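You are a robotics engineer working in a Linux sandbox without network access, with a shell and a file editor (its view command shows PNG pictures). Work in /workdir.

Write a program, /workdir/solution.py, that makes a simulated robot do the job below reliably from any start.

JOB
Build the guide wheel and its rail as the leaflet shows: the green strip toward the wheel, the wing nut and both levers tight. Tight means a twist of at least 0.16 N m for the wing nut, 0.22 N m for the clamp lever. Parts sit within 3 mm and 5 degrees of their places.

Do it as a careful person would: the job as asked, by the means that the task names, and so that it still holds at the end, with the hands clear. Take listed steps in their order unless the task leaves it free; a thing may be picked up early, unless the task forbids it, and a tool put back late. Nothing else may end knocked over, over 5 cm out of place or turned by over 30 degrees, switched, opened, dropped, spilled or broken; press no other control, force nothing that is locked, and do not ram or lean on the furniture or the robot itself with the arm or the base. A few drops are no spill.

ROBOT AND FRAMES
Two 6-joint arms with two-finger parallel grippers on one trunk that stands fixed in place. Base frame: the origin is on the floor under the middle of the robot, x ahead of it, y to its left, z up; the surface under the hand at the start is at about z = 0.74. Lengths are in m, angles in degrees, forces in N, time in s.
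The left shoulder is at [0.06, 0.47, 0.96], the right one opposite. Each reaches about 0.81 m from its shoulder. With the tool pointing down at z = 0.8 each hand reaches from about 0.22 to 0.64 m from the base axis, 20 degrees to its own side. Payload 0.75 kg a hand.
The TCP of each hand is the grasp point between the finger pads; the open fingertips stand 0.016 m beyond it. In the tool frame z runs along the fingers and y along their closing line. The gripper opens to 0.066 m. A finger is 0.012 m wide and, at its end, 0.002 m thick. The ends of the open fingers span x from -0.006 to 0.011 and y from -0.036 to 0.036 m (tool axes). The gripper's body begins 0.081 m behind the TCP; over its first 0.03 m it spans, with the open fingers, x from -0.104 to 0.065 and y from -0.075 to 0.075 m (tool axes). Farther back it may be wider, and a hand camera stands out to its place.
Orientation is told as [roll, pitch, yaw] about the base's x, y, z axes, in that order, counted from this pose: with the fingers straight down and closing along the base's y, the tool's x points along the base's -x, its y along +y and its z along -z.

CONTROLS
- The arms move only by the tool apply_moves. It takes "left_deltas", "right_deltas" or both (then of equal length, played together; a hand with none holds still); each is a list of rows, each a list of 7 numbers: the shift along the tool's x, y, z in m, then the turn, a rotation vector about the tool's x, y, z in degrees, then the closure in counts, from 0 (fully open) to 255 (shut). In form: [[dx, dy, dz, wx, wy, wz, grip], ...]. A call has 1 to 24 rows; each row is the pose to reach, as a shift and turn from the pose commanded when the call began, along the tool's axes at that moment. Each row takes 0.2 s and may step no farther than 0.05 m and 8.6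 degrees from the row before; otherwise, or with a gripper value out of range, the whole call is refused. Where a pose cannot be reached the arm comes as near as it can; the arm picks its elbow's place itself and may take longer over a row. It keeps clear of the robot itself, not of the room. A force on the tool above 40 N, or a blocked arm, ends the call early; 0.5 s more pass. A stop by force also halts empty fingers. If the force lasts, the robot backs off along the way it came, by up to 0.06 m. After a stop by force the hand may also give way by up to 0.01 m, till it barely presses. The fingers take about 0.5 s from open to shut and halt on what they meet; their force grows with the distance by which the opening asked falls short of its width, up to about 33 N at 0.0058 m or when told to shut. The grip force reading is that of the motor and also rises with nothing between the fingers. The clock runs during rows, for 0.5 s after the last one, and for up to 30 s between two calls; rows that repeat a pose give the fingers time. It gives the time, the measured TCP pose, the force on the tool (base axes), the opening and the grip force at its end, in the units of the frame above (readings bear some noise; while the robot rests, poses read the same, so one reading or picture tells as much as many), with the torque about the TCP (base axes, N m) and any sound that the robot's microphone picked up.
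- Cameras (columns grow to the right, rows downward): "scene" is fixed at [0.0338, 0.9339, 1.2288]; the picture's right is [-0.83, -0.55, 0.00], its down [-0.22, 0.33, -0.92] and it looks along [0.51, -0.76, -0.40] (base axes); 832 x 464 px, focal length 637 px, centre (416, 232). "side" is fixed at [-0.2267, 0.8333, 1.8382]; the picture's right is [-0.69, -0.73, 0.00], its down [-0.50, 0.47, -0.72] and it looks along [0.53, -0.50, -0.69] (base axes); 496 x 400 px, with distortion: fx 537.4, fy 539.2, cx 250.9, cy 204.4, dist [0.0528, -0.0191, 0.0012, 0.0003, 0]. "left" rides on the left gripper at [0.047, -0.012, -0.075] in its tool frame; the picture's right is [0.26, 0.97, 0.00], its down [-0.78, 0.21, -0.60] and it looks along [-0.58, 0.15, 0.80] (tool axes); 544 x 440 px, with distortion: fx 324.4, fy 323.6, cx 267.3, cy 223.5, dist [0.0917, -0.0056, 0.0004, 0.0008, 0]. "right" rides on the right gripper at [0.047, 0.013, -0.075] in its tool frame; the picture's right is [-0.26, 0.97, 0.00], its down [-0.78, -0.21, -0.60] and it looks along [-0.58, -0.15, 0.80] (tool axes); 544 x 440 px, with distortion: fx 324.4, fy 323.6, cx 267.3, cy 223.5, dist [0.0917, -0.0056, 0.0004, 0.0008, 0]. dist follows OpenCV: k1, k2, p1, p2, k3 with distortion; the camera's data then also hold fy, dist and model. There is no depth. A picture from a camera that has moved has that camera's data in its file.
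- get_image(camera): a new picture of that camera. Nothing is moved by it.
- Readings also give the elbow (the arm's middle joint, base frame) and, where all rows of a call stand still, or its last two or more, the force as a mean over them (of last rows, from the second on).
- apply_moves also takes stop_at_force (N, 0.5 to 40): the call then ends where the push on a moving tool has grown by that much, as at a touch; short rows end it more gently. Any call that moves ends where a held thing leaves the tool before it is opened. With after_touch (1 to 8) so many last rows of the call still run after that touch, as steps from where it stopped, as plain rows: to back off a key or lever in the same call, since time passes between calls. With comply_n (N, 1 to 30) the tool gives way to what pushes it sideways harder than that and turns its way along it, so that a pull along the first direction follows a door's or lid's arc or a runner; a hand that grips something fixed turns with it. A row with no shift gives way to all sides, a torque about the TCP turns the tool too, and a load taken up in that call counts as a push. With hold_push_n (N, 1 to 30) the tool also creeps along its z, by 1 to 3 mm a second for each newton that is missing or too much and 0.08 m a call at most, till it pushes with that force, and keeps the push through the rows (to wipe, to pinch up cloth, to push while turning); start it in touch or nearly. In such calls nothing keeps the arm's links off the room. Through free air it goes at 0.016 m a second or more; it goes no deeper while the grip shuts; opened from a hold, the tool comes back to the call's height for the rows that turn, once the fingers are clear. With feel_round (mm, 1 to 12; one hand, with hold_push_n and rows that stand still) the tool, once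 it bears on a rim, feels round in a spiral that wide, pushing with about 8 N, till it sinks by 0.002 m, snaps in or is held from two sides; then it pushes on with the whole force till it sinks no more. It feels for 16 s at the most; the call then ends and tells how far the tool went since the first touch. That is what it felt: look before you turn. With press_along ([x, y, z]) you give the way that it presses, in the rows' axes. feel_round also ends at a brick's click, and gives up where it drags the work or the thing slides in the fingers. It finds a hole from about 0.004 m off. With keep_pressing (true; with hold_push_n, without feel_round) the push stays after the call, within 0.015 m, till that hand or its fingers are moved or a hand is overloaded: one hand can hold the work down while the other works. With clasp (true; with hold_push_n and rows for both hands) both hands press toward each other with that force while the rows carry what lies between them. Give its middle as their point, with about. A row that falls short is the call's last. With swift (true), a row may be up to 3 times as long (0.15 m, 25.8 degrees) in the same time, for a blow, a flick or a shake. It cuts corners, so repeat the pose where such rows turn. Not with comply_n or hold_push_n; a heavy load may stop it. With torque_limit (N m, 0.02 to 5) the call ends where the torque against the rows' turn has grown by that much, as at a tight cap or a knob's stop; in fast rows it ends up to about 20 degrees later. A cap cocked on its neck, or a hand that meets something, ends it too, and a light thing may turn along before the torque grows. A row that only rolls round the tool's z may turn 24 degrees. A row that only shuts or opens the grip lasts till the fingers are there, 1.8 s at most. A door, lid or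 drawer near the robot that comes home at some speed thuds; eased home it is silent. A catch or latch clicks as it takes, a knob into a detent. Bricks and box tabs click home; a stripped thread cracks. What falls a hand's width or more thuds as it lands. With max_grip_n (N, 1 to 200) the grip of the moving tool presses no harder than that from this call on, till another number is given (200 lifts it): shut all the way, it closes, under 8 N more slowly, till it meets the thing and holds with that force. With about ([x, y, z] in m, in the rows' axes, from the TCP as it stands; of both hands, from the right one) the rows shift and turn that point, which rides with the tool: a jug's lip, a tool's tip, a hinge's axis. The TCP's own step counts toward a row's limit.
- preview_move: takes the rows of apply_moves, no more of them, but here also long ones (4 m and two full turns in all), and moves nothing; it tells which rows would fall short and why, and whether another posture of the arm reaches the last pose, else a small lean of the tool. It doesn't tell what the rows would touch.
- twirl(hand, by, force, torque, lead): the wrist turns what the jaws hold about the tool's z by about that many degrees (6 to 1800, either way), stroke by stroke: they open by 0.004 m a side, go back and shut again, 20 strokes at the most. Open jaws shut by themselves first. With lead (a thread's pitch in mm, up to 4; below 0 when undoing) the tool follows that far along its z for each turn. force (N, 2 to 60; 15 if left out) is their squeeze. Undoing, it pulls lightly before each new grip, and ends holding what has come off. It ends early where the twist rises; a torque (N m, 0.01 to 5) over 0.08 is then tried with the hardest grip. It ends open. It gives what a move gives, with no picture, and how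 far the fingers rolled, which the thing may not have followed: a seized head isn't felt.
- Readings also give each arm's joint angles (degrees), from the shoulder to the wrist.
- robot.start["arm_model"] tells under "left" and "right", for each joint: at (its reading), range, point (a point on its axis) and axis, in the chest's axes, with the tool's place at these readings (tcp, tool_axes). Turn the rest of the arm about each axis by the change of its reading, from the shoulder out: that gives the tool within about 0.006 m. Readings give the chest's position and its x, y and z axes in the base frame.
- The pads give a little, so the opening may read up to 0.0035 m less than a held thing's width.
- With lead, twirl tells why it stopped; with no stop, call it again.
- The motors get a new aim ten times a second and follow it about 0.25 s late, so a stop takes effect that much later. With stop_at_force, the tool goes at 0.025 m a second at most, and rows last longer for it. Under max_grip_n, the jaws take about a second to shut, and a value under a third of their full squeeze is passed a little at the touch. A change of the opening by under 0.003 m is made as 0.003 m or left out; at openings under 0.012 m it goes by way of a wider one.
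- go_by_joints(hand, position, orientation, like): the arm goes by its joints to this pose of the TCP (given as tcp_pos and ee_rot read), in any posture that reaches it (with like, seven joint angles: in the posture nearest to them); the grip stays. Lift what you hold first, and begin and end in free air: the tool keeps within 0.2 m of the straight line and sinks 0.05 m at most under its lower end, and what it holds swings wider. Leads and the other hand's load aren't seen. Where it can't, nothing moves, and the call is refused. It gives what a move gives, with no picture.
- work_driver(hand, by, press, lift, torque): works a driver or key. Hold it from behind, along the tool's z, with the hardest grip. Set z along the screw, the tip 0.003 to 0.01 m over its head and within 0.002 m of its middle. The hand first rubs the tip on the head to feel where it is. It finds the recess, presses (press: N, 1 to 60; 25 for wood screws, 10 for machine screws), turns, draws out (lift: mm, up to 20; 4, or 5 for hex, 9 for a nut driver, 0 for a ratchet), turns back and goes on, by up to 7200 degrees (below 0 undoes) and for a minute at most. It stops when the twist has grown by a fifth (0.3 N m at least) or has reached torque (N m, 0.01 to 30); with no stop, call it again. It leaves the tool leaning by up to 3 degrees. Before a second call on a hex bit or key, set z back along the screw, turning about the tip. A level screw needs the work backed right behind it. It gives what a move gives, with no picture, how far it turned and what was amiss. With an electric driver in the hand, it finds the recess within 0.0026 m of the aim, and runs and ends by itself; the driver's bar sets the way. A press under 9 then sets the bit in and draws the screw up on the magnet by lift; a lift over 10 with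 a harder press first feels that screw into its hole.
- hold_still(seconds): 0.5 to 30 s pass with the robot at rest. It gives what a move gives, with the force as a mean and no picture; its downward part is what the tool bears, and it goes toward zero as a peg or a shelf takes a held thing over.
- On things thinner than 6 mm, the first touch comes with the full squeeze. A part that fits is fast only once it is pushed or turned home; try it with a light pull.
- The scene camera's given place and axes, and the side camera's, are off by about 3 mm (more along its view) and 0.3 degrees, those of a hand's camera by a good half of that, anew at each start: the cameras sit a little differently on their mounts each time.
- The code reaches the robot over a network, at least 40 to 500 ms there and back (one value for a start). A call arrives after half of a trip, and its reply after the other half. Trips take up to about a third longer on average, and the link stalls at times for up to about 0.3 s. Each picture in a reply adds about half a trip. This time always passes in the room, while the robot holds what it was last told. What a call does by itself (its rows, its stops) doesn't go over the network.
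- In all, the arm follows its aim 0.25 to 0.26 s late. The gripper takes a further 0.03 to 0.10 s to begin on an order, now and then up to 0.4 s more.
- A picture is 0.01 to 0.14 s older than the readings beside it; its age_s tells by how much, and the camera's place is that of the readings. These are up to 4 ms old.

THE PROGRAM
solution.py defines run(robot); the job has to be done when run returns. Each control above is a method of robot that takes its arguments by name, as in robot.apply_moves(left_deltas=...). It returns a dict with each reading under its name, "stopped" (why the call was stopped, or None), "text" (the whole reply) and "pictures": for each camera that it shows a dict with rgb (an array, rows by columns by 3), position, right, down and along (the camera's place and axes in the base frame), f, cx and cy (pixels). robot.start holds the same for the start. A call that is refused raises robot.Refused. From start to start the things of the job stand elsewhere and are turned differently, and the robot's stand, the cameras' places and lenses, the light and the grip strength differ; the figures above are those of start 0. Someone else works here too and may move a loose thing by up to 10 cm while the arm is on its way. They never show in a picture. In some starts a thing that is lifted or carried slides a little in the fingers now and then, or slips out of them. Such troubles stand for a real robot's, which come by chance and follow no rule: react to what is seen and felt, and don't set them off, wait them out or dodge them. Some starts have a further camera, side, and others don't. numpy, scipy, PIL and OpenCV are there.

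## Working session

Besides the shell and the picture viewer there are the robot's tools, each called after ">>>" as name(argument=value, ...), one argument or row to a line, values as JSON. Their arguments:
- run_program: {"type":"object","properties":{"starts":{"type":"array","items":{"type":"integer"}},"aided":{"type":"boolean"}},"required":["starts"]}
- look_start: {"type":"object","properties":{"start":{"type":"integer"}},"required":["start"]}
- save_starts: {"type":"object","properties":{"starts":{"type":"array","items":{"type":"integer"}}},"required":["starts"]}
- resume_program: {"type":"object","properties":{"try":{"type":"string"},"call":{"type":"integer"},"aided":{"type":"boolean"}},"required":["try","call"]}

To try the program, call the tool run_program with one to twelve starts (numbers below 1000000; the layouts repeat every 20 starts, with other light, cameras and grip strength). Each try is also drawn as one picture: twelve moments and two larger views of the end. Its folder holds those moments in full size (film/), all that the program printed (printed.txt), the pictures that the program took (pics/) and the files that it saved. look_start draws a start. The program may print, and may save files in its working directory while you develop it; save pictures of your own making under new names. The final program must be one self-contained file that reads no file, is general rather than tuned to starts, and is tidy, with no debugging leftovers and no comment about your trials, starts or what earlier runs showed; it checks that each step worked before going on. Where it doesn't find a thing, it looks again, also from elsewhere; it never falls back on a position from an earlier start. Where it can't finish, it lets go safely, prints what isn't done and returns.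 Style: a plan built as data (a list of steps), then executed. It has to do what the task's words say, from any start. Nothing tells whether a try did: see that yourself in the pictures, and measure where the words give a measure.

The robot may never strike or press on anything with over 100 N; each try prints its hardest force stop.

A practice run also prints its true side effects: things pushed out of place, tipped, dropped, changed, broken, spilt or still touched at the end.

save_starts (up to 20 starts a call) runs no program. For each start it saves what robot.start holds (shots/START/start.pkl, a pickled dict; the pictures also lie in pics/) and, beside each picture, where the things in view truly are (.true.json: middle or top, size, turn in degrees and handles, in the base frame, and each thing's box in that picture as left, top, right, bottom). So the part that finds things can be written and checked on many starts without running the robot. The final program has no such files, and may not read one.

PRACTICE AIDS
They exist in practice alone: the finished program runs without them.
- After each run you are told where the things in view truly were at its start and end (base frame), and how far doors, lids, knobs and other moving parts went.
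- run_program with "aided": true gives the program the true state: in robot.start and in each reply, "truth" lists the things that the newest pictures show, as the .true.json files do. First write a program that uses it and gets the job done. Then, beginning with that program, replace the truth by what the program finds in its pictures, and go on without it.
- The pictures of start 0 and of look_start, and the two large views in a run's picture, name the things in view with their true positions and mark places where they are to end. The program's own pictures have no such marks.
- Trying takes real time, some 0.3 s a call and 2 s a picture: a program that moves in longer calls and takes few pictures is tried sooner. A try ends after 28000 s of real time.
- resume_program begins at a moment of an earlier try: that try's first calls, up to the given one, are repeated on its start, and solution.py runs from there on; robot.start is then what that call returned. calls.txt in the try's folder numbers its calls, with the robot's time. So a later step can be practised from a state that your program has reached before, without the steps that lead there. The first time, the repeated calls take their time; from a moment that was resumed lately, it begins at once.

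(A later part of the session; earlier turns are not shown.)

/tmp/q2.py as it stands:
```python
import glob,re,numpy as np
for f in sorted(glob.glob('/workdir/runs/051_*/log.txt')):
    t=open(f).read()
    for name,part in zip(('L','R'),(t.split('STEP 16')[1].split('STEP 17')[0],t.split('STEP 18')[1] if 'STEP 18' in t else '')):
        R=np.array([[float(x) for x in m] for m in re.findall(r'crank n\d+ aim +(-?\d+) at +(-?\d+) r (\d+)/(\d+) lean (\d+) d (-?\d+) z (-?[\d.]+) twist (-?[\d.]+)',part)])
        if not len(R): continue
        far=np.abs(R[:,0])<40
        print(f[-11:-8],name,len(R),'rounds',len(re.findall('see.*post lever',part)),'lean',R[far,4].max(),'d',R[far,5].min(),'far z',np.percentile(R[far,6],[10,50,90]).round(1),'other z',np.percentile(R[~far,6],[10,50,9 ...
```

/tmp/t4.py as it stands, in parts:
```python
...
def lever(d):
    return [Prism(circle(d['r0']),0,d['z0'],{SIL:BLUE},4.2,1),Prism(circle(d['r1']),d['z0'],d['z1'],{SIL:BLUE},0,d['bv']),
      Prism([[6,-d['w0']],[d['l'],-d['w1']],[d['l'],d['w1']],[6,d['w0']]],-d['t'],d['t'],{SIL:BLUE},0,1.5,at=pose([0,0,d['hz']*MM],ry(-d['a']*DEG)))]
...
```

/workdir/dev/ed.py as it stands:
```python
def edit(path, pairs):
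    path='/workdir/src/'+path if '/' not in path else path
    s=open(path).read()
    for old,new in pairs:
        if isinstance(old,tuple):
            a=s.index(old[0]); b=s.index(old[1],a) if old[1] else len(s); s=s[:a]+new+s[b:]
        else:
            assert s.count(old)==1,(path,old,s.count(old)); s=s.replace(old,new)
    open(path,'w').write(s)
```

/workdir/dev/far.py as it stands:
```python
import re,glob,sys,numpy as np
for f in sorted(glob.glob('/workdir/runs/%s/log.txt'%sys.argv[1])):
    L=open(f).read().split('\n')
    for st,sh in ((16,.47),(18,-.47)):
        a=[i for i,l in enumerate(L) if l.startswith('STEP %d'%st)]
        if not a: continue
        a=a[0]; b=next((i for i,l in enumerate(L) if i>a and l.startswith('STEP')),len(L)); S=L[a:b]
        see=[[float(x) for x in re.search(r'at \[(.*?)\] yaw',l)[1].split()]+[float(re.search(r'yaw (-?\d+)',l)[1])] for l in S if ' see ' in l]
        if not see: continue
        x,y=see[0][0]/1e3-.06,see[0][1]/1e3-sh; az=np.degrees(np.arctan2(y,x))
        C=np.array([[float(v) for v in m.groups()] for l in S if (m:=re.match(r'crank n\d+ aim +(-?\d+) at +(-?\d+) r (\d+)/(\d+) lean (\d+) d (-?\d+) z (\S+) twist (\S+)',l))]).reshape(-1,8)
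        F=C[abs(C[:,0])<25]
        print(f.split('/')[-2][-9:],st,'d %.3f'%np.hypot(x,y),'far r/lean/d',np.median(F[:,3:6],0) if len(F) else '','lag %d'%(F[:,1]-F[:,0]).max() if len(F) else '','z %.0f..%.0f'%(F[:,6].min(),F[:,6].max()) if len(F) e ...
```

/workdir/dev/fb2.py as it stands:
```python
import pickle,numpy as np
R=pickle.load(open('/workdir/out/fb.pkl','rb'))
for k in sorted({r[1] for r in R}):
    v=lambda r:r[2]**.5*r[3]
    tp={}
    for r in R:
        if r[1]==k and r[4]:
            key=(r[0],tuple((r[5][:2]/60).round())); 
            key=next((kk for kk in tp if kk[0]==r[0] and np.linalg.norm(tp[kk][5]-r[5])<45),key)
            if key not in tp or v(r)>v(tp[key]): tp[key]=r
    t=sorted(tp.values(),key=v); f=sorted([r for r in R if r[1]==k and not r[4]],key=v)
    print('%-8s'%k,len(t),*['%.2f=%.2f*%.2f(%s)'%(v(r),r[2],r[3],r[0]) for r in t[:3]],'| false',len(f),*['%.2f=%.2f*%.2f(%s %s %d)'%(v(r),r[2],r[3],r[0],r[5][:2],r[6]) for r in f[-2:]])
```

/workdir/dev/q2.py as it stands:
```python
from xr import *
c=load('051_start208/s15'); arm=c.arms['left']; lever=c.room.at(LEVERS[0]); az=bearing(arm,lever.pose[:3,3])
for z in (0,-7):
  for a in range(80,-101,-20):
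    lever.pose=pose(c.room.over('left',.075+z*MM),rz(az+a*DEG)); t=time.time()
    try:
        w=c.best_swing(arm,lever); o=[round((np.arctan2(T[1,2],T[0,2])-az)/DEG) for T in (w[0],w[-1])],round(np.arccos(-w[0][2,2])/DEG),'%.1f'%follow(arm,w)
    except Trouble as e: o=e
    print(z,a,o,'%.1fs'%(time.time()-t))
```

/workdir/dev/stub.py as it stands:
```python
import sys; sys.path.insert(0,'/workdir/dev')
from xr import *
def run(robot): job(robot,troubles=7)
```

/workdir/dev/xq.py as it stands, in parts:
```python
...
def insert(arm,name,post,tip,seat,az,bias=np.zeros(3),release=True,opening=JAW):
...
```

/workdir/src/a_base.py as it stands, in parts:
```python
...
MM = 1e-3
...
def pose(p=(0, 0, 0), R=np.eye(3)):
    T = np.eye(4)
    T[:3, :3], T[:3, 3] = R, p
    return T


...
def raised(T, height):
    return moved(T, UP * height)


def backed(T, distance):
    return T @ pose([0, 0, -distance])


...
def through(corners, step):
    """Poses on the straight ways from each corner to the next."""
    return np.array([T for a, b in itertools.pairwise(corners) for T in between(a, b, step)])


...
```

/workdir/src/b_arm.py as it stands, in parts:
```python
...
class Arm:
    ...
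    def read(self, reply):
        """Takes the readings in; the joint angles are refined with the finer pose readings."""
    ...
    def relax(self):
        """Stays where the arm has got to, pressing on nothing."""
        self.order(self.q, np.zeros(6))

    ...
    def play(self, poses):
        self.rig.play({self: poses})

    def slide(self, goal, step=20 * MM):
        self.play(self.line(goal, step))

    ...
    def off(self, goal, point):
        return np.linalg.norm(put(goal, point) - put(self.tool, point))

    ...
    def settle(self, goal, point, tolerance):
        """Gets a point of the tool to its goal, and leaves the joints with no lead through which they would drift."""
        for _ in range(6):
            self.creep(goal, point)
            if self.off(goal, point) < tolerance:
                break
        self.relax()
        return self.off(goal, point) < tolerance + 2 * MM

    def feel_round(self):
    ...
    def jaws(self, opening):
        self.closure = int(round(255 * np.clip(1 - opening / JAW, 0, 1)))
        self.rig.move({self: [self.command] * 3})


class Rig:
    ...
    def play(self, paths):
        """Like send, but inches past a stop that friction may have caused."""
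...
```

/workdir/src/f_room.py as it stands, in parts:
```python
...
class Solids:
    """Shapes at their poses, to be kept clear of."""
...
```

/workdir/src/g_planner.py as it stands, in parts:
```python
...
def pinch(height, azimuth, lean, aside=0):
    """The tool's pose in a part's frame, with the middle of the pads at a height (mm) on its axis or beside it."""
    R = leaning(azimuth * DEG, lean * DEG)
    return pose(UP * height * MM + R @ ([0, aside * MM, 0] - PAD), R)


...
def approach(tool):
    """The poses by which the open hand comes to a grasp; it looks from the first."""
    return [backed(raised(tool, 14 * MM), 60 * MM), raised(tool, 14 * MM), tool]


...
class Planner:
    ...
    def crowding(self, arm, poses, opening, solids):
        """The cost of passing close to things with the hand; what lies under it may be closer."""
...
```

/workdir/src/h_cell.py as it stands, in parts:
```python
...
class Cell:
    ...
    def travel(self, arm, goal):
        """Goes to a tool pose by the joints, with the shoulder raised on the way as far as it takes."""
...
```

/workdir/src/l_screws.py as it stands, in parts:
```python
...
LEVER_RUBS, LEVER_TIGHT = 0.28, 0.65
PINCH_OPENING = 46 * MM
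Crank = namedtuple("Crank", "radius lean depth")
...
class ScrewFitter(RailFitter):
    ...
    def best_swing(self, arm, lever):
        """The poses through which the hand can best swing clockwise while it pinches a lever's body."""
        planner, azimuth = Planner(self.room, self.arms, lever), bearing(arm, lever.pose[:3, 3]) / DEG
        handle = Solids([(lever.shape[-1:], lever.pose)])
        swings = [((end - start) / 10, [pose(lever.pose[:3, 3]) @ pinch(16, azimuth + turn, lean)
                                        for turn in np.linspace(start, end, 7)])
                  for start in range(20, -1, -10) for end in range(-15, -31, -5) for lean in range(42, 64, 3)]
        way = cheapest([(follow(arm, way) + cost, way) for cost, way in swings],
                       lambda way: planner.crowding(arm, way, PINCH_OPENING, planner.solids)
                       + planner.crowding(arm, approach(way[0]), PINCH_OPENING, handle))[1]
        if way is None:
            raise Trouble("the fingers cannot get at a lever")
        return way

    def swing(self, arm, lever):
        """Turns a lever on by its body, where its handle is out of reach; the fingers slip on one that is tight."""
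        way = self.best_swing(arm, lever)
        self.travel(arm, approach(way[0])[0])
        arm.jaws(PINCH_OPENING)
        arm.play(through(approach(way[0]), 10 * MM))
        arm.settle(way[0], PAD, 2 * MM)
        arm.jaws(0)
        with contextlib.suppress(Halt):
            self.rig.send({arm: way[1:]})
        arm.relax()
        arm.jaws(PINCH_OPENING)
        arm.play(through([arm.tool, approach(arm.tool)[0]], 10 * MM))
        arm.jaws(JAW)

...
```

```bash
cd /workdir; python3 - <<'E'
import sys; sys.path.insert(0,'dev')
from ed import edit
edit('src/l_screws.py',[("""[pose(lever.pose[:3, 3]) @ pinch(16, azimuth + turn, lean)
""","""[backed(pose(lever.pose[:3, 3]) @ pinch(12, azimuth + turn, lean), 2 * MM)
"""),
("""        handle = Solids([(lever.shape[-1:], lever.pose)])
""","""        handle = Solids([(lever.shape[-1:], raised(lever.pose, 3 * MM))])
"""),
("planner.crowding(arm, approach(way[0]), PINCH_OPENING, handle))[1]","planner.crowding(arm, way[:1], PINCH_OPENING, handle))[1]"),
("""        self.travel(arm, approach(way[0])[0])
        arm.jaws(PINCH_OPENING)
        arm.play(through(approach(way[0]), 10 * MM))
""","""        self.travel(arm, backed(way[0], 70 * MM))
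        arm.jaws(PINCH_OPENING)
        arm.slide(backed(way[0], 10 * MM), 8 * MM)
"""),
("""        arm.play(through([arm.tool, approach(arm.tool)[0]], 10 * MM))
""","""        arm.slide(backed(arm.tool, 70 * MM), 8 * MM)
"""),("PINCH_OPENING = 46 * MM","PINCH_OPENING = 44 * MM")])
E
cd dev; python3 q2.py
```

```text
0 80 ([20, -20], 54, '0.9') 0.1s
0 60 ([20, -20], 54, '0.9') 0.1s
0 40 ([20, -20], 54, '0.9') 0.1s
0 20 ([20, -20], 54, '0.9') 0.1s
0 0 ([20, -20], 54, '0.9') 0.1s
0 -20 ([20, -20], 54, '0.9') 0.1s
0 -40 ([20, -20], 54, '0.9') 0.1s
0 -60 ([10, -20], 54, '0.9') 0.2s
0 -80 ([0, -25], 57, '1.8') 0.2s
0 -100 the fingers cannot get at a lever 0.2s
-7 80 ([20, -20], 54, '1.3') 0.1s
-7 60 ([20, -20], 54, '1.3') 0.1s
-7 40 ([20, -20], 54, '1.3') 0.1s
-7 20 ([20, -20], 54, '1.3') 0.1s
-7 0 ([20, -20], 54, '1.3') 0.1s
-7 -20 ([20, -20], 54, '1.3') 0.1s
-7 -40 ([20, -20], 54, '1.3') 0.1s
-7 -60 ([10, -15], 54, '0.7') 0.2s
-7 -80 ([0, -20], 57, '1.6') 0.2s
-7 -100 the fingers cannot get at a lever 0.3s
```

>>> resume_program(
  try="051_start208",
  call=1465,
)

```text
start 208: the program ran to its end; ended at 2748 s after 692 calls; force stops 1, the hardest at 42 N; side effects: none; picture: runs/057_start208/film.png
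truly, at the start (base frame, m): bronze bush middle [0.371, -0.316, 0.747], turned 131.0 degrees; wheel disc middle [0.514, 0.172, 0.765], turned -91.0 degrees; wheel tyre middle [0.701, 0.26, 0.758], turned 41.0 degrees; wheel hub middle [0.532, 0.4, 0.759], turned -24.0 degrees; ball bearing middle [0.367, -0.404, 0.748], turned 31.0 degrees; black spacer middle [0.41, 0.005, 0.746], turned -166.0 degrees; guide rail middle [0.565, -0.344, 0.748], turned -6.0 degrees; post sleeve middle [0.406, -0.542, 0.761], turned -64.0 degrees; post sleeve middle [0.621, -0.437, 0.761], turned -30.0 degrees; wing nut middle [0.416, 0.311, 0.752], turned 1.0 degrees; clamp lever middle [0.691, -0.261, 0.752], turned 113.0 degrees; clamp lever middle [0.598, -0.573, 0.752], turned 94.0 degrees
truly, at the end (base frame, m): wheel disc middle [0.53, -0.11, 0.803], turned 175.0 degrees; wheel tyre middle [0.531, -0.11, 0.799], turned 49.0 degrees; wheel hub middle [0.531, -0.11, 0.816], turned -109.0 degrees; ball bearing middle [0.53, -0.11, 0.836], turned 162.0 degrees; black spacer middle [0.53, -0.11, 0.85], turned -179.0 degrees; guide rail middle [0.631, -0.11, 0.8], turned -90.0 degrees; post sleeve middle [0.635, -0.225, 0.771], turned 59.0 degrees; post sleeve middle [0.635, 0.005, 0.771], turned -55.0 degrees; wing nut middle [0.53, -0.11, 0.869], turned -110.0 degrees; clamp lever middle [0.488, -0.411, 0.753], turned 174.0 degrees; clamp lever middle [0.656, 0.013, 0.829], turned 22.0 degrees; leaflet middle [0.884, -0.054, 0.873], turned -96.0 degrees
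done
```

```bash
cd /workdir; python3 dev/far.py '057_*' ; python3 - <<'E'
import re
L=open('/workdir/runs/057_start208/log.txt').read().split('\n')
print(' '.join(re.sub(r'.*at \[.* (\S+) *\] yaw (-?\d+).*',lambda m:'%.1f/%d'%(float(m[1])-800,(int(m[2])+39+180)%360-180),l) for l in L if ' see ' in l))
k=[i for i,l in enumerate(L) if l.startswith('swing')][:1]
for l in L[k[0]:k[0]+12]+[l for l in L if 'STOP' in l]+[l for l in L if l.startswith('crank n')][-14:]: print(re.sub(' +',' ',l)[:170])
E
```

```text
_start208 16 d 0.739 far r/lean/d    14.3/80 14.1/39 13.8/-2 13.6/-42 13.6/-83 12.8/37 12.7/-4 12.5/-44 12.5/-85 11.6/35 11.3/-5 11.3/-45 11.2/-86 10.1/34 10.2/-6 9.9/-45 9.9/-87 9.1/37 9.0/-3 8.7/-43 8.7/-84 7.6/37 7.8/-3 7.6/-42 7.4/-83 6.6/60 6.5/60 stops 1
14.3/80 14.1/39 13.8/-2 13.6/-42 13.6/-83 12.8/37 12.7/-4 12.5/-44 12.5/-85 11.6/35 11.3/-5 11.3/-45 11.2/-86 10.1/34 10.2/-6 9.9/-45 9.9/-87 9.1/37 9.0/-3 8.7/-43 8.7/-84 7.6/37 7.8/-3 7.6/-42 7.4/-83 6.6/60 6.5/60
swing l n1479 t1884 tcp [623.1 11.1 839.4] err [-1.4 0.6 0.1] [ 0.2 -0.1 0.1] F [-14.5, 14.1, 3.7] T [-0.15, -0.2, -0.22] w 0.0438 
settle l n1480 t1885 tcp [632.2 8.6 833.4] err [ 0. 0.8 -0. ] [0.2 0.2 0.1] F [-15.1, 15.7, 4.8] T [-0.13, -0.2, -0.19] w 0.0438 
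go relax l n1481 [-43. 65. -50. 39. 32. -58.] [0.64 0.02 0.85] |F| 15 
jaws l n1482 t1887 tcp [632.5 7.8 834.3] err [ 0.2 -0.8 1. ] [-0.2 -0.1 -0.1] F [9.9, -9.8, -0.1] T [0.15, 0.33, 0.17] w 0.0309 
swing l n1483 t1889 tcp [634.1 9.7 834. ] err [-0.1 -0.7 0.6] [ 0.3 -0.4 -0.3] F [-18.9, 11.1, 6.3] T [0.25, -0.22, 0.16] w 0.0309 
go relax l n1484 [-32. 65. -50. -47. 32. 51.] [0.64 0.01 0.86] |F| 17 
jaws l n1485 t1891 tcp [634.1 9.4 834.1] err [ 0. -0.3 0. ] [-0.1 -0.1 -0.2] F [2.9, -2.6, -0.7] T [0.08, -0.11, 0.07] w 0.0441 
swing l n1486 t1894 tcp [605.2 58.7 873.5] err [ 0.3 0.8 -1.6] [-0. 0.1 -0.3] F [17.7, -9.3, -6.2] T [0.08, 0.14, -0.31] w 0.0441 
jaws l n1487 t1895 tcp [605.2 59.4 873.4] err [ 0.2 1.4 -1.7] [ 0. 0.2 -0.1] F [13.6, -7.1, -6.4] T [-0.12, 0.22, -0.17] w 0.066 
go travel l n1488 [-30. 49. -28. -56. 32. 62.] [0.61 0.05 0.9 ] |F| 16 
go travel l n1489 [-30. 49. -28. -54. 32. 61.] [0.61 0.05 0.92] |F| 7 
go travel l n1490 [-30. 49. -61. -55. 32. 60.] [0.65 0.03 1.19] |F| 5 
crank_round l n2128 t2707 tcp [664.4 42.1 844. ] err [-5. 6.5 -7.4] [ 2.5 2.8 -0.4] F [-13.5, 8.6, 0.5] T [-0.04, -0.23, 0.01] w 0.0 STOP stopped in row 1 (left hand): th
crank n2115 aim -173 at -169 r 51/49 lean 30 d 10 z -6.4 twist 0.07 [-1.2 -0.2 0.1]
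crank n2116 aim 177 at -174 r 51/49 lean 30 d 10 z -4.4 twist 0.16 [ 23.2 -19.4 -2.8]
crank n2117 aim 167 at 175 r 48/49 lean 30 d 10 z -0.6 twist 0.13 [-20.9 15.7 2. ]
crank n2118 aim 157 at 165 r 48/49 lean 32 d 10 z -3.6 twist 0.14 [ 22.7 -17.2 -2. ]
crank n2119 aim 147 at 153 r 47/49 lean 33 d 10 z 0.3 twist 0.11 [ 15.9 -12.5 -3.1]
crank n2120 aim 137 at 141 r 45/47 lean 36 d 10 z -2.8 twist 0.08 [ 25.2 -17.8 -3.9]
crank n2121 aim 127 at 132 r 44/46 lean 39 d 10 z -2.9 twist 0.12 [ 18.5 -12.9 -4.4]
crank n2122 aim 117 at 123 r 43/46 lean 41 d 10 z -4.3 twist 0.18 [-21.6 13.4 1.9]
crank n2123 aim 107 at 114 r 41/46 lean 42 d 10 z -4.5 twist 0.26 [-26.7 16.2 1.9]
crank n2124 aim 97 at 104 r 40/46 lean 47 d 10 z -5.7 twist 0.33 [ 17.4 -12.6 -4. ]
crank n2125 aim 92 at 100 r 39/46 lean 49 d 10 z -5.9 twist 0.42 [ 15.5 -10. -4.2]
crank n2126 aim 87 at 93 r 38/46 lean 51 d 10 z -6.7 twist 0.34 [-24.2 15.3 9.6]
crank n2127 aim 82 at 88 r 38/45 lean 53 d 10 z -7.3 twist 0.32 [-18.2 12. 10.4]
crank n2129 aim 77 at 87 r 44/44 lean 54 d 10 z -8.0 twist 0.65 [ 8. -5.6 -1.7]
```

```bash
cd /workdir; grep -E "^swing" runs/057_start208/log.txt | tail -2 | sed 's/  */ /g' | cut -c1-170; f() { sed 's/  */ /g; s/stopped \(in row [0-9]* \)\?(\(left\|right\) hand): the force on the tool passed[^<]*/\1FORCE /; s/ sd \[[^]]*\]//; s/ w 0\.0/ w/; s/ t[0-9]* / /; s/ T \[[^]]*\]//' | cut -c1-190; }; grep -B5 "TROUBLE n124" runs/051_start201/log.txt | f; echo; grep -B4 -A4 "TROUBLE n914" runs/051_start202/log.txt | f; echo;  grep -B8 "TROUBLE n917" runs/051_start211/log.txt | f
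```

```text
swing l n2145 t2731 tcp [634.2 9.6 825.9] err [-0. -0.7 0.2] [-0.4 0.3 0.9] F [-13.3, 5.4, 3.0] T [0.02, -0.25, 0.5] w 0.0309 
swing l n2148 t2736 tcp [604.8 57.7 866.1] err [ 0.3 -0.6 0.1] [-0.2 -0.1 -0.1] F [15.9, -9.4, -6.3] T [0.04, 0.04, -0.23] w 0.0438 
lift r n1237 tcp [ 674.4 -365.4 783.7] err [-2.6 -0.2 -8.4] [0. 0.4 0.3] F [23.2, -0.4, -8.6] w308 part [ 681.6 -351.1 42.6]
 see 98 s158 hold lever 0.72/91 [0.5 0.5 0.7] [-0. 0.1 0.1] at [ 681.4 -351. 783.2] yaw -26
go travel r n1240 [ -2. 66. -51. 39. 74. 109.] [ 0.68 -0.37 0.82] |F| 14 
go travel r n1241 [ -2. 53. -51. 39. 74. 109.] [ 0.69 -0.37 0.97] |F| 6 
go travel r n1242 [ -2. 52. -50. 40. 74. 108.] [ 0.69 -0.37 0.94] |F| 3 
TROUBLE n1243 start the left lever go_by_joints was refused: it found no way there; nothing moved < call:243 call:19 order:122 leg:134 climb:147

jaws r n910 tcp [527.7 -89. 813.9] err [ 0.1 -0.3 0.2] [-0.1 0. -0. ] F [-1.6, -0.5, -1.5] w447 part [530.9 40.9 54.1]
release r n911 tcp [ 526.6 -110.7 880.2] err [-1. -0.9 -3.5] [-0.1 0.4 -0.2] F [13.9, 10.4, -3.2] w447 
jaws r n912 tcp [ 526.6 -111.3 880.1] err [-1. -1.5 -3.7] [-0.3 0.4 -0.1] F [12.2, 8.1, -5.4] w658 
 see 83 s135 rail rail 0.73/346 [ 1.2 -0.4 0.3] [0.9 1.4 3.6] at [531.2 42.6 796.8] yaw 91
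TROUBLE n914 put the rail on the studs the rail does not lie on its sleeves < check_rail:112 fit_rail:128 attempt:74
go travel l n915 [-15. 8. 8. -8. 69. 32.] [0.45 0.34 0.98] |F| 13 
go travel l n916 [ -6. -20. 33. 3. 77. -7.] [0.31 0.46 1. ] |F| 10 
go travel r n917 [ 31. 46. -35. 20. 69. -60.] [ 0.54 -0.11 0.91] |F| 5 
go travel r n918 [ 31. 39. -35. 20. 69. -60.] [ 0.54 -0.11 0.98] |F| 6 

enter r n909 tcp [528.8 56.1 847. ] err [-0.8 0.3 -1.7] [-0.1 0. 0.2] F [-0.3, 2.0, 2.8] w309 part [531.5 58.2 91.5]
enter r n910 tcp [528.9 55.7 842.1] err [-0.7 -0. -0.6] [0.1 0.2 0.2] F [-0.3, 0.5, 3.2] w309 part [531.6 57.9 86.6]
enter r n911 tcp [528.4 54.8 834.6] err [-1.1 -1. -3.1] [-0.2 0.5 0.1] F [-2.5, -3.0, 3.5] w309 part [531. 56.9 79. ]
sink r n912 tcp [531.8 56.9 833.8] err [2.2 1.1 7. ] [ 0.3 -0.2 -0.2] F [-6.7, -9.0, 7.5] w309 part [534.6 59.2 78.3]
go relax r n914 [ 48. 53. -23. -69. 9. 78.] [0.55 0.04 0.86] |F| 4 
FEEL right [-2.1 -4.1 -0.4] then [-2.05 -3.99 -0.01]
enter r n915 tcp [528.7 54.5 853.5] err [-0.9 -1.3 -3.3] [-0.3 0.1 0.2] F [0.8, 1.8, -8.7] w309 part [531.4 56.6 97.9]
 see 83 s134 hold lever 0.64/90 [-2.6 2.1 -0.6] [-0.2 -0.1 0.2] at [531.6 57. 839.7] yaw 130
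TROUBLE n917 start the left lever the hand has no room with the part as it is held < enter:221 start_thread:35 attempt:74
```

```bash
cd /workdir/dev; time python3 fb.py '051_*' 2>&1 | tail -15; python3 fb2.py 2>&1 | tail -22
```

```text
051_start201 22 missing [] wrong [] 27s
051_start200 22 missing [] wrong [] 31s
051_start202 22 missing [] wrong [] 28s
051_start203 22 missing [] wrong [] 25s
051_start207 22 missing [] wrong [] 24s
051_start205 22 missing [] wrong [] 33s
051_start208 22 missing [] wrong [] 26s
051_start211 22 missing [] wrong [] 29s
051_start213 22 missing [] wrong [] 27s
051_start210 22 missing [] wrong [] 83s
051_start214 22 missing [] wrong [] 29s
051_start218 22 missing [] wrong [] 53s
bearing  12 0.53=0.83*0.58(14) 0.54=0.77*0.62(13) 0.57=0.65*0.71(11) | false 9 0.19=0.45*0.28(05 [555. 401.] 0) 0.19=0.44*0.29(18 [578. 516.] 0)
bush     12 0.62=0.81*0.69(14) 0.63=0.74*0.74(02) 0.65=0.79*0.73(05) | false 0
disc     12 0.64=0.78*0.72(00) 0.68=0.78*0.77(02) 0.68=0.81*0.76(10) | false 0
hub      12 0.65=0.76*0.74(02) 0.68=0.72*0.80(05) 0.69=0.76*0.80(10) | false 0
lever    24 0.39=0.59*0.51(18) 0.45=0.77*0.52(10) 0.48=0.78*0.55(10) | false 43 0.27=0.59*0.35(10 [ 463. -500.] 95) 0.28=0.58*0.37(10 [ 643. -437.] 95)
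nut      12 0.63=0.77*0.71(01) 0.64=0.73*0.75(00) 0.64=0.60*0.83(13) | false 0
rail     12 0.69=0.72*0.81(00) 0.69=0.76*0.79(02) 0.71=0.74*0.82(13) | false 24 0.53=0.69*0.64(08 [ 603. -348.] 0) 0.53=0.68*0.65(05 [ 471. -222.] 0)
sleeve   24 0.37=0.41*0.58(05) 0.48=0.88*0.51(18) 0.48=0.82*0.53(10) | false 12 0.21=0.72*0.25(18 [ 351. -144.] 90) 0.24=0.33*0.42(10 [ 350. -394.] 7)
spacer   12 0.42=0.73*0.49(00) 0.50=0.73*0.59(02) 0.52=0.83*0.58(11) | false 7 0.09=0.57*0.12(00 [ 739. -628.] 90) 0.14=0.49*0.20(00 [ 719. -628.] 90)
tyre     12 0.47=0.55*0.64(00) 0.49=0.61*0.62(10) 0.50=0.61*0.64(07) | false 0
real	4m30.101s
user	6m49.667s
sys	0m9.933s
```

```bash
cd /workdir; python3 - <<'E'
import sys; sys.path.insert(0,'dev')
from ed import edit
edit('src/b_arm.py',[("""            if self.off(goal, point) < tolerance:
                break
        self.relax()
        return self.off(goal, point) < tolerance + 2 * MM
""","""            if there := self.off(goal, point) < tolerance:
                break
        self.relax()
        return there
""")])
E
sed -i 's/troubles=7/troubles=12/' dev/stub.py; cp dev/stub.py solution.py; python3 dev/build.py out/final.py; wc -l out/final.py
```

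```text
unused arg edges eye
unused arg edges spacing
unused local fetch cost
unused attr force 262
out/final.py 2253 lines; longest 129
2252 out/final.py
```

>>> run_program(
  starts=[308,300,301,302,304,306,309,312,315,316,317,319],
)

```text
start 308: the program ran to its end; ended at 2870 s after 2173 calls; force stops 6, the hardest at 40 N; side effects: none; picture: runs/058_start308/film.png
truly, at the start (base frame, m): bronze bush middle [0.371, -0.316, 0.747], turned 131.0 degrees; wheel disc middle [0.514, 0.172, 0.765], turned -91.0 degrees; wheel tyre middle [0.701, 0.26, 0.758], turned 41.0 degrees; wheel hub middle [0.532, 0.4, 0.759], turned -24.0 degrees; ball bearing middle [0.367, -0.404, 0.748], turned 31.0 degrees; black spacer middle [0.41, 0.005, 0.746], turned -166.0 degrees; guide rail middle [0.565, -0.344, 0.748], turned -6.0 degrees; post sleeve middle [0.406, -0.542, 0.761], turned -64.0 degrees; post sleeve middle [0.621, -0.437, 0.761], turned -30.0 degrees; wing nut middle [0.416, 0.311, 0.752], turned 1.0 degrees; clamp lever middle [0.691, -0.261, 0.752], turned 113.0 degrees; clamp lever middle [0.598, -0.573, 0.752], turned 94.0 degrees
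truly, at the end (base frame, m): bronze bush middle [0.53, -0.11, 0.771], turned -112.0 degrees; wheel disc middle [0.53, -0.11, 0.803], turned 178.0 degrees; wheel tyre middle [0.531, -0.11, 0.799], turned -27.0 degrees; wheel hub middle [0.531, -0.11, 0.816], turned -103.0 degrees; ball bearing middle [0.53, -0.11, 0.836], turned 162.0 degrees; black spacer middle [0.53, -0.11, 0.85], turned 179.0 degrees; guide rail middle [0.631, -0.11, 0.8], turned -90.0 degrees; post sleeve middle [0.635, -0.225, 0.771], turned 62.0 degrees; post sleeve middle [0.636, 0.005, 0.771], turned 127.0 degrees; wing nut middle [0.53, -0.11, 0.869], turned -110.0 degrees; clamp lever middle [0.624, -0.205, 0.829], turned 118.0 degrees; clamp lever middle [0.656, 0.014, 0.829], turned 24.0 degrees
start the right lever: stopped in row 4 (right hand): the held thing left the tool; the commanded pose is now the measured one
done

start 300: the program ran to its end; ended at 2456 s after 1770 calls; force stops 6, the hardest at 40 N; side effects: none; picture: runs/058_start300/film.png
truly, at the start (base frame, m): bronze bush middle [0.598, -0.293, 0.747], turned 45.0 degrees; wheel disc middle [0.427, 0.284, 0.765], turned -8.0 degrees; wheel tyre middle [0.697, 0.314, 0.758], turned 126.0 degrees; wheel hub middle [0.612, 0.506, 0.759], turned -145.0 degrees; ball bearing middle [0.457, -0.197, 0.748], turned 131.0 degrees; black spacer middle [0.392, 0.447, 0.746], turned 92.0 degrees; guide rail middle [0.414, -0.01, 0.748], turned -72.0 degrees; post sleeve middle [0.727, -0.249, 0.761], turned 106.0 degrees; post sleeve middle [0.608, -0.159, 0.761], turned -164.0 degrees; wing nut middle [0.474, 0.481, 0.752], turned 76.0 degrees; clamp lever middle [0.533, -0.444, 0.752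], turned 165.0 degrees; clamp lever middle [0.693, -0.415, 0.752], turned -139.0 degrees
truly, at the end (base frame, m): bronze bush middle [0.53, 0.04, 0.771], turned 104.0 degrees; wheel disc middle [0.53, 0.04, 0.803], turned 5.0 degrees; wheel tyre middle [0.531, 0.041, 0.799], turned 105.0 degrees; wheel hub middle [0.53, 0.04, 0.816], turned -165.0 degrees; ball bearing middle [0.53, 0.04, 0.836], turned -119.0 degrees; black spacer middle [0.53, 0.04, 0.85], turned 130.0 degrees; guide rail middle [0.63, 0.04, 0.8], turned -90.0 degrees; post sleeve middle [0.635, -0.075, 0.771], turned 107.0 degrees; post sleeve middle [0.635, 0.155, 0.771], turned -164.0 degrees; wing nut middle [0.53, 0.04, 0.869], turned -11.0 degrees; clamp lever middle [0.658, 0.156, 0.829], turned 2.0 degrees; clamp lever middle [0.641, -0.053, 0.829], turned 74.0 degrees
put the disc on the axle: the disc is not where it was
done

start 301: the program ran to its end; ended at 2203 s after 1699 calls; force stops 8, the hardest at 47 N; side effects: none; picture: runs/058_start301/film.png
truly, at the start (base frame, m): bronze bush middle [0.506, -0.484, 0.747], turned 120.0 degrees; wheel disc middle [0.492, 0.289, 0.765], turned -103.0 degrees; wheel tyre middle [0.765, 0.254, 0.758], turned 116.0 degrees; wheel hub middle [0.553, 0.521, 0.759], turned 110.0 degrees; ball bearing middle [0.412, -0.514, 0.748], turned 119.0 degrees; black spacer middle [0.64, 0.201, 0.746], turned -174.0 degrees; guide rail middle [0.408, -0.152, 0.748], turned 104.0 degrees; post sleeve middle [0.543, -0.222, 0.761], turned 30.0 degrees; post sleeve middle [0.663, -0.497, 0.761], turned -7.0 degrees; wing nut middle [0.36, 0.238, 0.752], turned 108.0 degrees; clamp lever middle [0.723, -0.207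, 0.752], turned 92.0 degrees; clamp lever middle [0.681, -0.385, 0.752], turned -28.0 degrees
truly, at the end (base frame, m): bronze bush middle [0.53, -0.01, 0.771], turned -123.0 degrees; wheel disc middle [0.53, -0.01, 0.803], turned 139.0 degrees; wheel tyre middle [0.531, -0.01, 0.799], turned 56.0 degrees; wheel hub middle [0.53, -0.01, 0.816], turned 21.0 degrees; ball bearing middle [0.53, -0.01, 0.836], turned -104.0 degrees; black spacer middle [0.53, -0.01, 0.85], turned 159.0 degrees; guide rail middle [0.631, -0.01, 0.8], turned -90.0 degrees; post sleeve middle [0.636, 0.105, 0.771], turned 15.0 degrees; post sleeve middle [0.635, -0.125, 0.771], turned 23.0 degrees; wing nut middle [0.53, -0.01, 0.869], turned -26.0 degrees; clamp lever middle [0.632, -0.102, 0.829], turned 98.0 degrees; clamp lever middle [0.65, 0.123, 0.829], turned 50.0 degrees
put the bearing on the axle: the bearing is not where it was
done

start 302: the program ran to its end; ended at 1932 s after 1534 calls; force stops 4, the hardest at 40 N; side effects: none; picture: runs/058_start302/film.png
truly, at the start (base frame, m): bronze bush middle [0.58, -0.267, 0.747], turned -70.0 degrees; wheel disc middle [0.392, 0.325, 0.765], turned -13.0 degrees; wheel tyre middle [0.329, 0.074, 0.758], turned 161.0 degrees; wheel hub middle [0.584, 0.49, 0.759], turned 122.0 degrees; ball bearing middle [0.268, -0.089, 0.748], turned 169.0 degrees; black spacer middle [0.52, 0.265, 0.746], turned -101.0 degrees; guide rail middle [0.433, -0.172, 0.748], turned -3.0 degrees; post sleeve middle [0.318, -0.279, 0.761], turned -62.0 degrees; post sleeve middle [0.353, -0.369, 0.761], turned -85.0 degrees; wing nut middle [0.376, 0.538, 0.752], turned -132.0 degrees; clamp lever middle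 [0.462, -0.275, 0.752], turned 175.0 degrees; clamp lever middle [0.687, -0.319, 0.752], turned -35.0 degrees
truly, at the end (base frame, m): bronze bush middle [0.43, 0.04, 0.771], turned -67.0 degrees; wheel disc middle [0.43, 0.041, 0.803], turned 17.0 degrees; wheel tyre middle [0.43, 0.041, 0.799], turned -66.0 degrees; wheel hub middle [0.43, 0.041, 0.816], turned 70.0 degrees; ball bearing middle [0.43, 0.04, 0.836], turned -109.0 degrees; black spacer middle [0.43, 0.04, 0.85], turned -100.0 degrees; guide rail middle [0.531, 0.041, 0.8], turned -90.0 degrees; post sleeve middle [0.536, 0.155, 0.771], turned -95.0 degrees; post sleeve middle [0.535, -0.075, 0.771], turned -168.0 degrees; wing nut middle [0.43, 0.04, 0.869], turned -60.0 degrees; clamp lever middle [0.557, 0.148, 0.829], turned -18.0 degrees; clamp lever middle [0.518, -0.06, 0.829], turned 140.0 degrees
put the hub on the axle: the hub is not where it was
done

start 304: the program ran to its end; ended at 1897 s after 1441 calls; force stops 5, the hardest at 40 N; side effects: none; picture: runs/058_start304/film.png
truly, at the start (base frame, m): bronze bush middle [0.663, -0.509, 0.747], turned 120.0 degrees; wheel disc middle [0.365, 0.197, 0.765], turned 33.0 degrees; wheel tyre middle [0.558, 0.135, 0.758], turned -104.0 degrees; wheel hub middle [0.718, 0.281, 0.759], turned 83.0 degrees; ball bearing middle [0.314, -0.367, 0.748], turned 113.0 degrees; black spacer middle [0.256, 0.368, 0.746], turned 164.0 degrees; guide rail middle [0.472, -0.305, 0.748], turned 0.0 degrees; post sleeve middle [0.511, -0.523, 0.761], turned 166.0 degrees; post sleeve middle [0.363, -0.452, 0.761], turned 105.0 degrees; wing nut middle [0.317, 0.443, 0.752], turned -51.0 degrees; clamp lever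 middle [0.39, -0.563, 0.752], turned -15.0 degrees; clamp lever middle [0.478, -0.378, 0.752], turned -11.0 degrees
truly, at the end (base frame, m): bronze bush middle [0.43, -0.11, 0.771], turned -140.0 degrees; wheel disc middle [0.43, -0.11, 0.803], turned 123.0 degrees; wheel tyre middle [0.43, -0.11, 0.799], turned -31.0 degrees; wheel hub middle [0.429, -0.109, 0.816], turned 43.0 degrees; ball bearing middle [0.43, -0.11, 0.836], turned -108.0 degrees; black spacer middle [0.43, -0.11, 0.85], turned -102.0 degrees; guide rail middle [0.531, -0.109, 0.8], turned -90.0 degrees; post sleeve middle [0.535, 0.005, 0.771], turned 138.0 degrees; post sleeve middle [0.535, -0.225, 0.771], turned 46.0 degrees; wing nut middle [0.43, -0.11, 0.869], turned 136.0 degrees; clamp lever middle [0.541, 0.027, 0.829], turned 74.0 degrees; clamp lever middle [0.512, -0.229, 0.829], turned -169.0 degrees
put the tyre on the axle: the tyre is not where it was
done

start 306: the program ran to its end; ended at 2168 s after 1523 calls; force stops 2, the hardest at 40 N; side effects: none; picture: runs/058_start306/film.png
truly, at the start (base frame, m): bronze bush middle [0.538, -0.392, 0.747], turned -93.0 degrees; wheel disc middle [0.343, 0.253, 0.765], turned -130.0 degrees; wheel tyre middle [0.548, 0.269, 0.758], turned -176.0 degrees; wheel hub middle [0.673, 0.432, 0.759], turned -154.0 degrees; ball bearing middle [0.367, -0.364, 0.748], turned -95.0 degrees; black spacer middle [0.391, 0.467, 0.746], turned 11.0 degrees; guide rail middle [0.487, -0.24, 0.748], turned -2.0 degrees; post sleeve middle [0.658, -0.442, 0.761], turned -178.0 degrees; post sleeve middle [0.463, -0.376, 0.761], turned -100.0 degrees; wing nut middle [0.489, 0.461, 0.752], turned 56.0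 degrees; clamp lever middle [0.331, -0.134, 0.752], turned 89.0 degrees; clamp lever middle [0.612, -0.079, 0.752], turned -42.0 degrees
truly, at the end (base frame, m): bronze bush middle [0.43, -0.01, 0.771], turned -14.0 degrees; wheel disc middle [0.43, -0.01, 0.803], turned 145.0 degrees; wheel tyre middle [0.43, -0.011, 0.799], turned -156.0 degrees; wheel hub middle [0.43, -0.011, 0.816], turned 158.0 degrees; ball bearing middle [0.43, -0.01, 0.836], turned 36.0 degrees; black spacer middle [0.43, -0.01, 0.85], turned -139.0 degrees; guide rail middle [0.531, -0.01, 0.8], turned -90.0 degrees; post sleeve middle [0.535, 0.105, 0.771], turned -123.0 degrees; post sleeve middle [0.536, -0.125, 0.771], turned -41.0 degrees; wing nut middle [0.43, -0.01, 0.869], turned -38.0 degrees; clamp lever middle [0.557, 0.099, 0.829], turned -16.0 degrees; clamp lever middle [0.514, -0.116, 0.829], turned 157.0 degrees
done

start 309: the program ran to its end; ended at 2069 s after 1512 calls; force stops 2, the hardest at 40 N; side effects: none; picture: runs/058_start309/film.png
truly, at the start (base frame, m): bronze bush middle [0.386, -0.363, 0.747], turned -75.0 degrees; wheel disc middle [0.334, 0.302, 0.765], turned 146.0 degrees; wheel tyre middle [0.632, 0.203, 0.758], turned 98.0 degrees; wheel hub middle [0.558, 0.407, 0.759], turned 177.0 degrees; ball bearing middle [0.57, -0.487, 0.748], turned 46.0 degrees; black spacer middle [0.375, 0.466, 0.746], turned -76.0 degrees; guide rail middle [0.452, -0.2, 0.748], turned -9.0 degrees; post sleeve middle [0.642, -0.155, 0.761], turned -46.0 degrees; post sleeve middle [0.35, -0.292, 0.761], turned -67.0 degrees; wing nut middle [0.306, 0.449, 0.752], turned 0.0 degrees; clamp lever middle [0.312, -0.098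, 0.752], turned 34.0 degrees; clamp lever middle [0.371, -0.473, 0.752], turned -44.0 degrees
truly, at the end (base frame, m): bronze bush middle [0.43, -0.01, 0.771], turned 54.0 degrees; wheel disc middle [0.43, -0.01, 0.803], turned 52.0 degrees; wheel tyre middle [0.431, -0.011, 0.799], turned 69.0 degrees; wheel hub middle [0.43, -0.01, 0.816], turned 136.0 degrees; ball bearing middle [0.43, -0.01, 0.836], turned 96.0 degrees; black spacer middle [0.43, -0.01, 0.85], turned 137.0 degrees; guide rail middle [0.531, -0.01, 0.8], turned -90.0 degrees; post sleeve middle [0.535, 0.105, 0.771], turned -56.0 degrees; post sleeve middle [0.535, -0.125, 0.771], turned 24.0 degrees; wing nut middle [0.43, -0.01, 0.869], turned 131.0 degrees; clamp lever middle [0.557, 0.099, 0.829], turned -16.0 degrees; clamp lever middle [0.514, -0.116, 0.829], turned 157.0 degrees
put the spacer on the axle: the spacer is not seen on its post
done

start 312: the program ran to its end; ended at 1944 s after 1523 calls; force stops 3, the hardest at 40 N; side effects: none; picture: runs/058_start312/film.png
truly, at the start (base frame, m): bronze bush middle [0.311, -0.014, 0.747], turned -96.0 degrees; wheel disc middle [0.32, 0.31, 0.765], turned -90.0 degrees; wheel tyre middle [0.561, 0.269, 0.758], turned -114.0 degrees; wheel hub middle [0.338, 0.487, 0.759], turned 11.0 degrees; ball bearing middle [0.39, -0.378, 0.748], turned -111.0 degrees; black spacer middle [0.453, 0.369, 0.746], turned 114.0 degrees; guide rail middle [0.455, -0.156, 0.748], turned 0.0 degrees; post sleeve middle [0.616, -0.093, 0.761], turned 95.0 degrees; post sleeve middle [0.663, -0.376, 0.761], turned 21.0 degrees; wing nut middle [0.592, 0.403, 0.752], turned 110.0 degrees; clamp lever middle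 [0.461, -0.251, 0.752], turned 130.0 degrees; clamp lever middle [0.344, -0.264, 0.752], turned -92.0 degrees
truly, at the end (base frame, m): bronze bush middle [0.43, 0.04, 0.771], turned -44.0 degrees; wheel disc middle [0.43, 0.04, 0.803], turned -21.0 degrees; wheel tyre middle [0.43, 0.039, 0.799], turned -133.0 degrees; wheel hub middle [0.43, 0.039, 0.816], turned 52.0 degrees; ball bearing middle [0.43, 0.04, 0.836], turned -140.0 degrees; black spacer middle [0.43, 0.04, 0.85], turned 165.0 degrees; guide rail middle [0.531, 0.041, 0.8], turned -90.0 degrees; post sleeve middle [0.535, -0.074, 0.771], turned 115.0 degrees; post sleeve middle [0.535, 0.154, 0.771], turned 112.0 degrees; wing nut middle [0.43, 0.04, 0.869], turned 130.0 degrees; clamp lever middle [0.557, 0.149, 0.829], turned -16.0 degrees; clamp lever middle [0.517, -0.061, 0.829], turned 142.0 degrees
done

start 315: the program ran to its end; ended at 2213 s after 1554 calls; force stops 6, the hardest at 60 N; side effects: none; picture: runs/058_start315/film.png
truly, at the start (base frame, m): bronze bush middle [0.373, -0.23, 0.747], turned 175.0 degrees; wheel disc middle [0.424, 0.345, 0.765], turned -90.0 degrees; wheel tyre middle [0.611, 0.269, 0.758], turned 44.0 degrees; wheel hub middle [0.537, 0.534, 0.759], turned 80.0 degrees; ball bearing middle [0.585, -0.259, 0.748], turned -52.0 degrees; black spacer middle [0.682, 0.412, 0.746], turned -147.0 degrees; guide rail middle [0.466, -0.16, 0.748], turned -6.0 degrees; post sleeve middle [0.37, 0.05, 0.761], turned 17.0 degrees; post sleeve middle [0.453, -0.42, 0.761], turned 161.0 degrees; wing nut middle [0.463, 0.203, 0.752], turned 179.0 degrees; clamp lever middle [0.629, -0.053, 0.757], turned 156.0 degrees; clamp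 lever middle [0.541, -0.381, 0.752], turned 70.0 degrees
truly, at the end (base frame, m): bronze bush middle [0.48, 0.04, 0.771], turned 95.0 degrees; wheel disc middle [0.48, 0.04, 0.803], turned -79.0 degrees; wheel tyre middle [0.48, 0.04, 0.799], turned 66.0 degrees; wheel hub middle [0.48, 0.04, 0.816], turned 12.0 degrees; ball bearing middle [0.48, 0.04, 0.836], turned -25.0 degrees; black spacer middle [0.48, 0.04, 0.85], turned 174.0 degrees; guide rail middle [0.581, 0.04, 0.8], turned -90.0 degrees; post sleeve middle [0.585, 0.155, 0.771], turned 15.0 degrees; post sleeve middle [0.585, -0.075, 0.771], turned 131.0 degrees; wing nut middle [0.48, 0.04, 0.869], turned -64.0 degrees; clamp lever middle [0.643, -0.063, 0.757], turned 171.0 degrees; clamp lever middle [0.608, 0.153, 0.829], turned -5.0 degrees
make way for the rail: the fingers do not get round the lever
make way for the rail: stopped (right hand): the force on the tool passed its limit at 48 N (the readings are from after the stop); the commanded pose is now the measured one
make way for the rail: stopped (right hand): the force on the tool passed its limit at 40 N (the readings are from after the stop); the commanded pose is now the measured one
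make way for the rail: the fingers do not get round the lever
start the right lever: there is no way to move the lever
start the right lever: there is no way to move the lever
start the right lever: there is no way to move the lever
start the right lever: there is no way to move the lever
start the right lever: there is no way to move the lever
start the right lever: there is no way to move the lever
NOT DONE from 17 start the right lever

start 316: the program ran to its end; ended at 2144 s after 1553 calls; force stops 3, the hardest at 40 N; side effects: none; picture: runs/058_start316/film.png
truly, at the start (base frame, m): bronze bush middle [0.362, -0.051, 0.747], turned -101.0 degrees; wheel disc middle [0.368, 0.131, 0.765], turned 31.0 degrees; wheel tyre middle [0.56, 0.181, 0.758], turned 91.0 degrees; wheel hub middle [0.666, 0.362, 0.759], turned 121.0 degrees; ball bearing middle [0.343, -0.412, 0.748], turned 55.0 degrees; black spacer middle [0.565, 0.429, 0.746], turned 164.0 degrees; guide rail middle [0.562, -0.275, 0.748], turned 179.0 degrees; post sleeve middle [0.334, -0.512, 0.761], turned -92.0 degrees; post sleeve middle [0.41, -0.395, 0.761], turned 86.0 degrees; wing nut middle [0.416, 0.282, 0.752], turned -88.0 degrees; clamp lever middle [0.459, -0.554, 0.752], turned -90.0 degrees; clamp lever middle [0.641, -0.423, 0.752], turned 14.0 degrees
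truly, at the end (base frame, m): bronze bush middle [0.48, -0.06, 0.771], turned -81.0 degrees; wheel disc middle [0.48, -0.06, 0.803], turned 131.0 degrees; wheel tyre middle [0.48, -0.061, 0.799], turned 92.0 degrees; wheel hub middle [0.481, -0.061, 0.816], turned 99.0 degrees; ball bearing middle [0.48, -0.06, 0.836], turned -15.0 degrees; black spacer middle [0.48, -0.06, 0.85], turned 147.0 degrees; guide rail middle [0.581, -0.06, 0.8], turned -90.0 degrees; post sleeve middle [0.585, -0.175, 0.771], turned -155.0 degrees; post sleeve middle [0.585, 0.055, 0.771], turned 107.0 degrees; wing nut middle [0.48, -0.06, 0.869], turned -20.0 degrees; clamp lever middle [0.566, -0.163, 0.829], turned 147.0 degrees; clamp lever middle [0.608, 0.054, 0.829], turned -3.0 degrees
done

start 317: the program ran to its end; ended at 2478 s after 1740 calls; force stops 6, the hardest at 47 N; side effects: none; picture: runs/058_start317/film.png
truly, at the start (base frame, m): bronze bush middle [0.693, -0.186, 0.747], turned 34.0 degrees; wheel disc middle [0.402, 0.271, 0.765], turned 164.0 degrees; wheel tyre middle [0.601, 0.579, 0.758], turned 177.0 degrees; wheel hub middle [0.607, 0.278, 0.759], turned 88.0 degrees; ball bearing middle [0.357, -0.128, 0.748], turned -132.0 degrees; black spacer middle [0.385, 0.43, 0.746], turned 79.0 degrees; guide rail middle [0.551, -0.451, 0.748], turned 178.0 degrees; post sleeve middle [0.453, -0.139, 0.761], turned -77.0 degrees; post sleeve middle [0.459, -0.375, 0.761], turned -177.0 degrees; wing nut middle [0.368, 0.581, 0.752], turned -88.0 degrees; clamp lever middle [0.366, -0.022, 0.752], turned 74.0 degrees; clamp lever middle [0.55, -0.225, 0.752], turned -35.0 degrees
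truly, at the end (base frame, m): bronze bush middle [0.48, 0.04, 0.771], turned 56.0 degrees; wheel disc middle [0.48, 0.04, 0.803], turned 125.0 degrees; wheel tyre middle [0.48, 0.04, 0.799], turned 90.0 degrees; wheel hub middle [0.48, 0.04, 0.816], turned 69.0 degrees; ball bearing middle [0.48, 0.04, 0.836], turned -111.0 degrees; black spacer middle [0.48, 0.04, 0.85], turned -20.0 degrees; guide rail middle [0.581, 0.04, 0.8], turned -90.0 degrees; post sleeve middle [0.585, 0.155, 0.771], turned -75.0 degrees; post sleeve middle [0.585, -0.075, 0.771], turned 155.0 degrees; wing nut middle [0.48, 0.04, 0.869], turned 157.0 degrees; clamp lever middle [0.607, 0.149, 0.829], turned -16.0 degrees; clamp lever middle [0.573, -0.055, 0.829], turned 121.0 degrees
done

start 319: the program ran to its end; ended at 2173 s after 1596 calls; force stops 6, the hardest at 40 N; side effects: none; picture: runs/058_start319/film.png
truly, at the start (base frame, m): bronze bush middle [0.364, -0.504, 0.747], turned 17.0 degrees; wheel disc middle [0.476, 0.223, 0.765], turned -80.0 degrees; wheel tyre middle [0.649, 0.167, 0.758], turned -89.0 degrees; wheel hub middle [0.73, 0.309, 0.759], turned 82.0 degrees; ball bearing middle [0.395, -0.341, 0.748], turned 61.0 degrees; black spacer middle [0.444, -0.044, 0.746], turned -99.0 degrees; guide rail middle [0.559, -0.251, 0.748], turned 4.0 degrees; post sleeve middle [0.524, -0.344, 0.761], turned -4.0 degrees; post sleeve middle [0.517, -0.428, 0.761], turned -64.0 degrees; wing nut middle [0.451, 0.349, 0.752], turned 3.0 degrees; clamp lever middle [0.626, -0.338, 0.752], turned 97.0 degrees; clamp lever middle [0.777, -0.326, 0.752], turned -76.0 degrees
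truly, at the end (base frame, m): bronze bush middle [0.53, -0.06, 0.771], turned -32.0 degrees; wheel disc middle [0.53, -0.06, 0.803], turned -2.0 degrees; wheel tyre middle [0.53, -0.059, 0.799], turned -77.0 degrees; wheel hub middle [0.53, -0.059, 0.816], turned 58.0 degrees; ball bearing middle [0.53, -0.059, 0.836], turned 31.0 degrees; black spacer middle [0.53, -0.06, 0.85], turned -109.0 degrees; guide rail middle [0.631, -0.06, 0.8], turned -90.0 degrees; post sleeve middle [0.635, 0.055, 0.771], turned -15.0 degrees; post sleeve middle [0.635, -0.175, 0.771], turned -75.0 degrees; wing nut middle [0.53, -0.06, 0.869], turned 129.0 degrees; clamp lever middle [0.658, 0.058, 0.829], turned 7.0 degrees; clamp lever middle [0.623, -0.155, 0.829], turned 122.0 degrees
done
```

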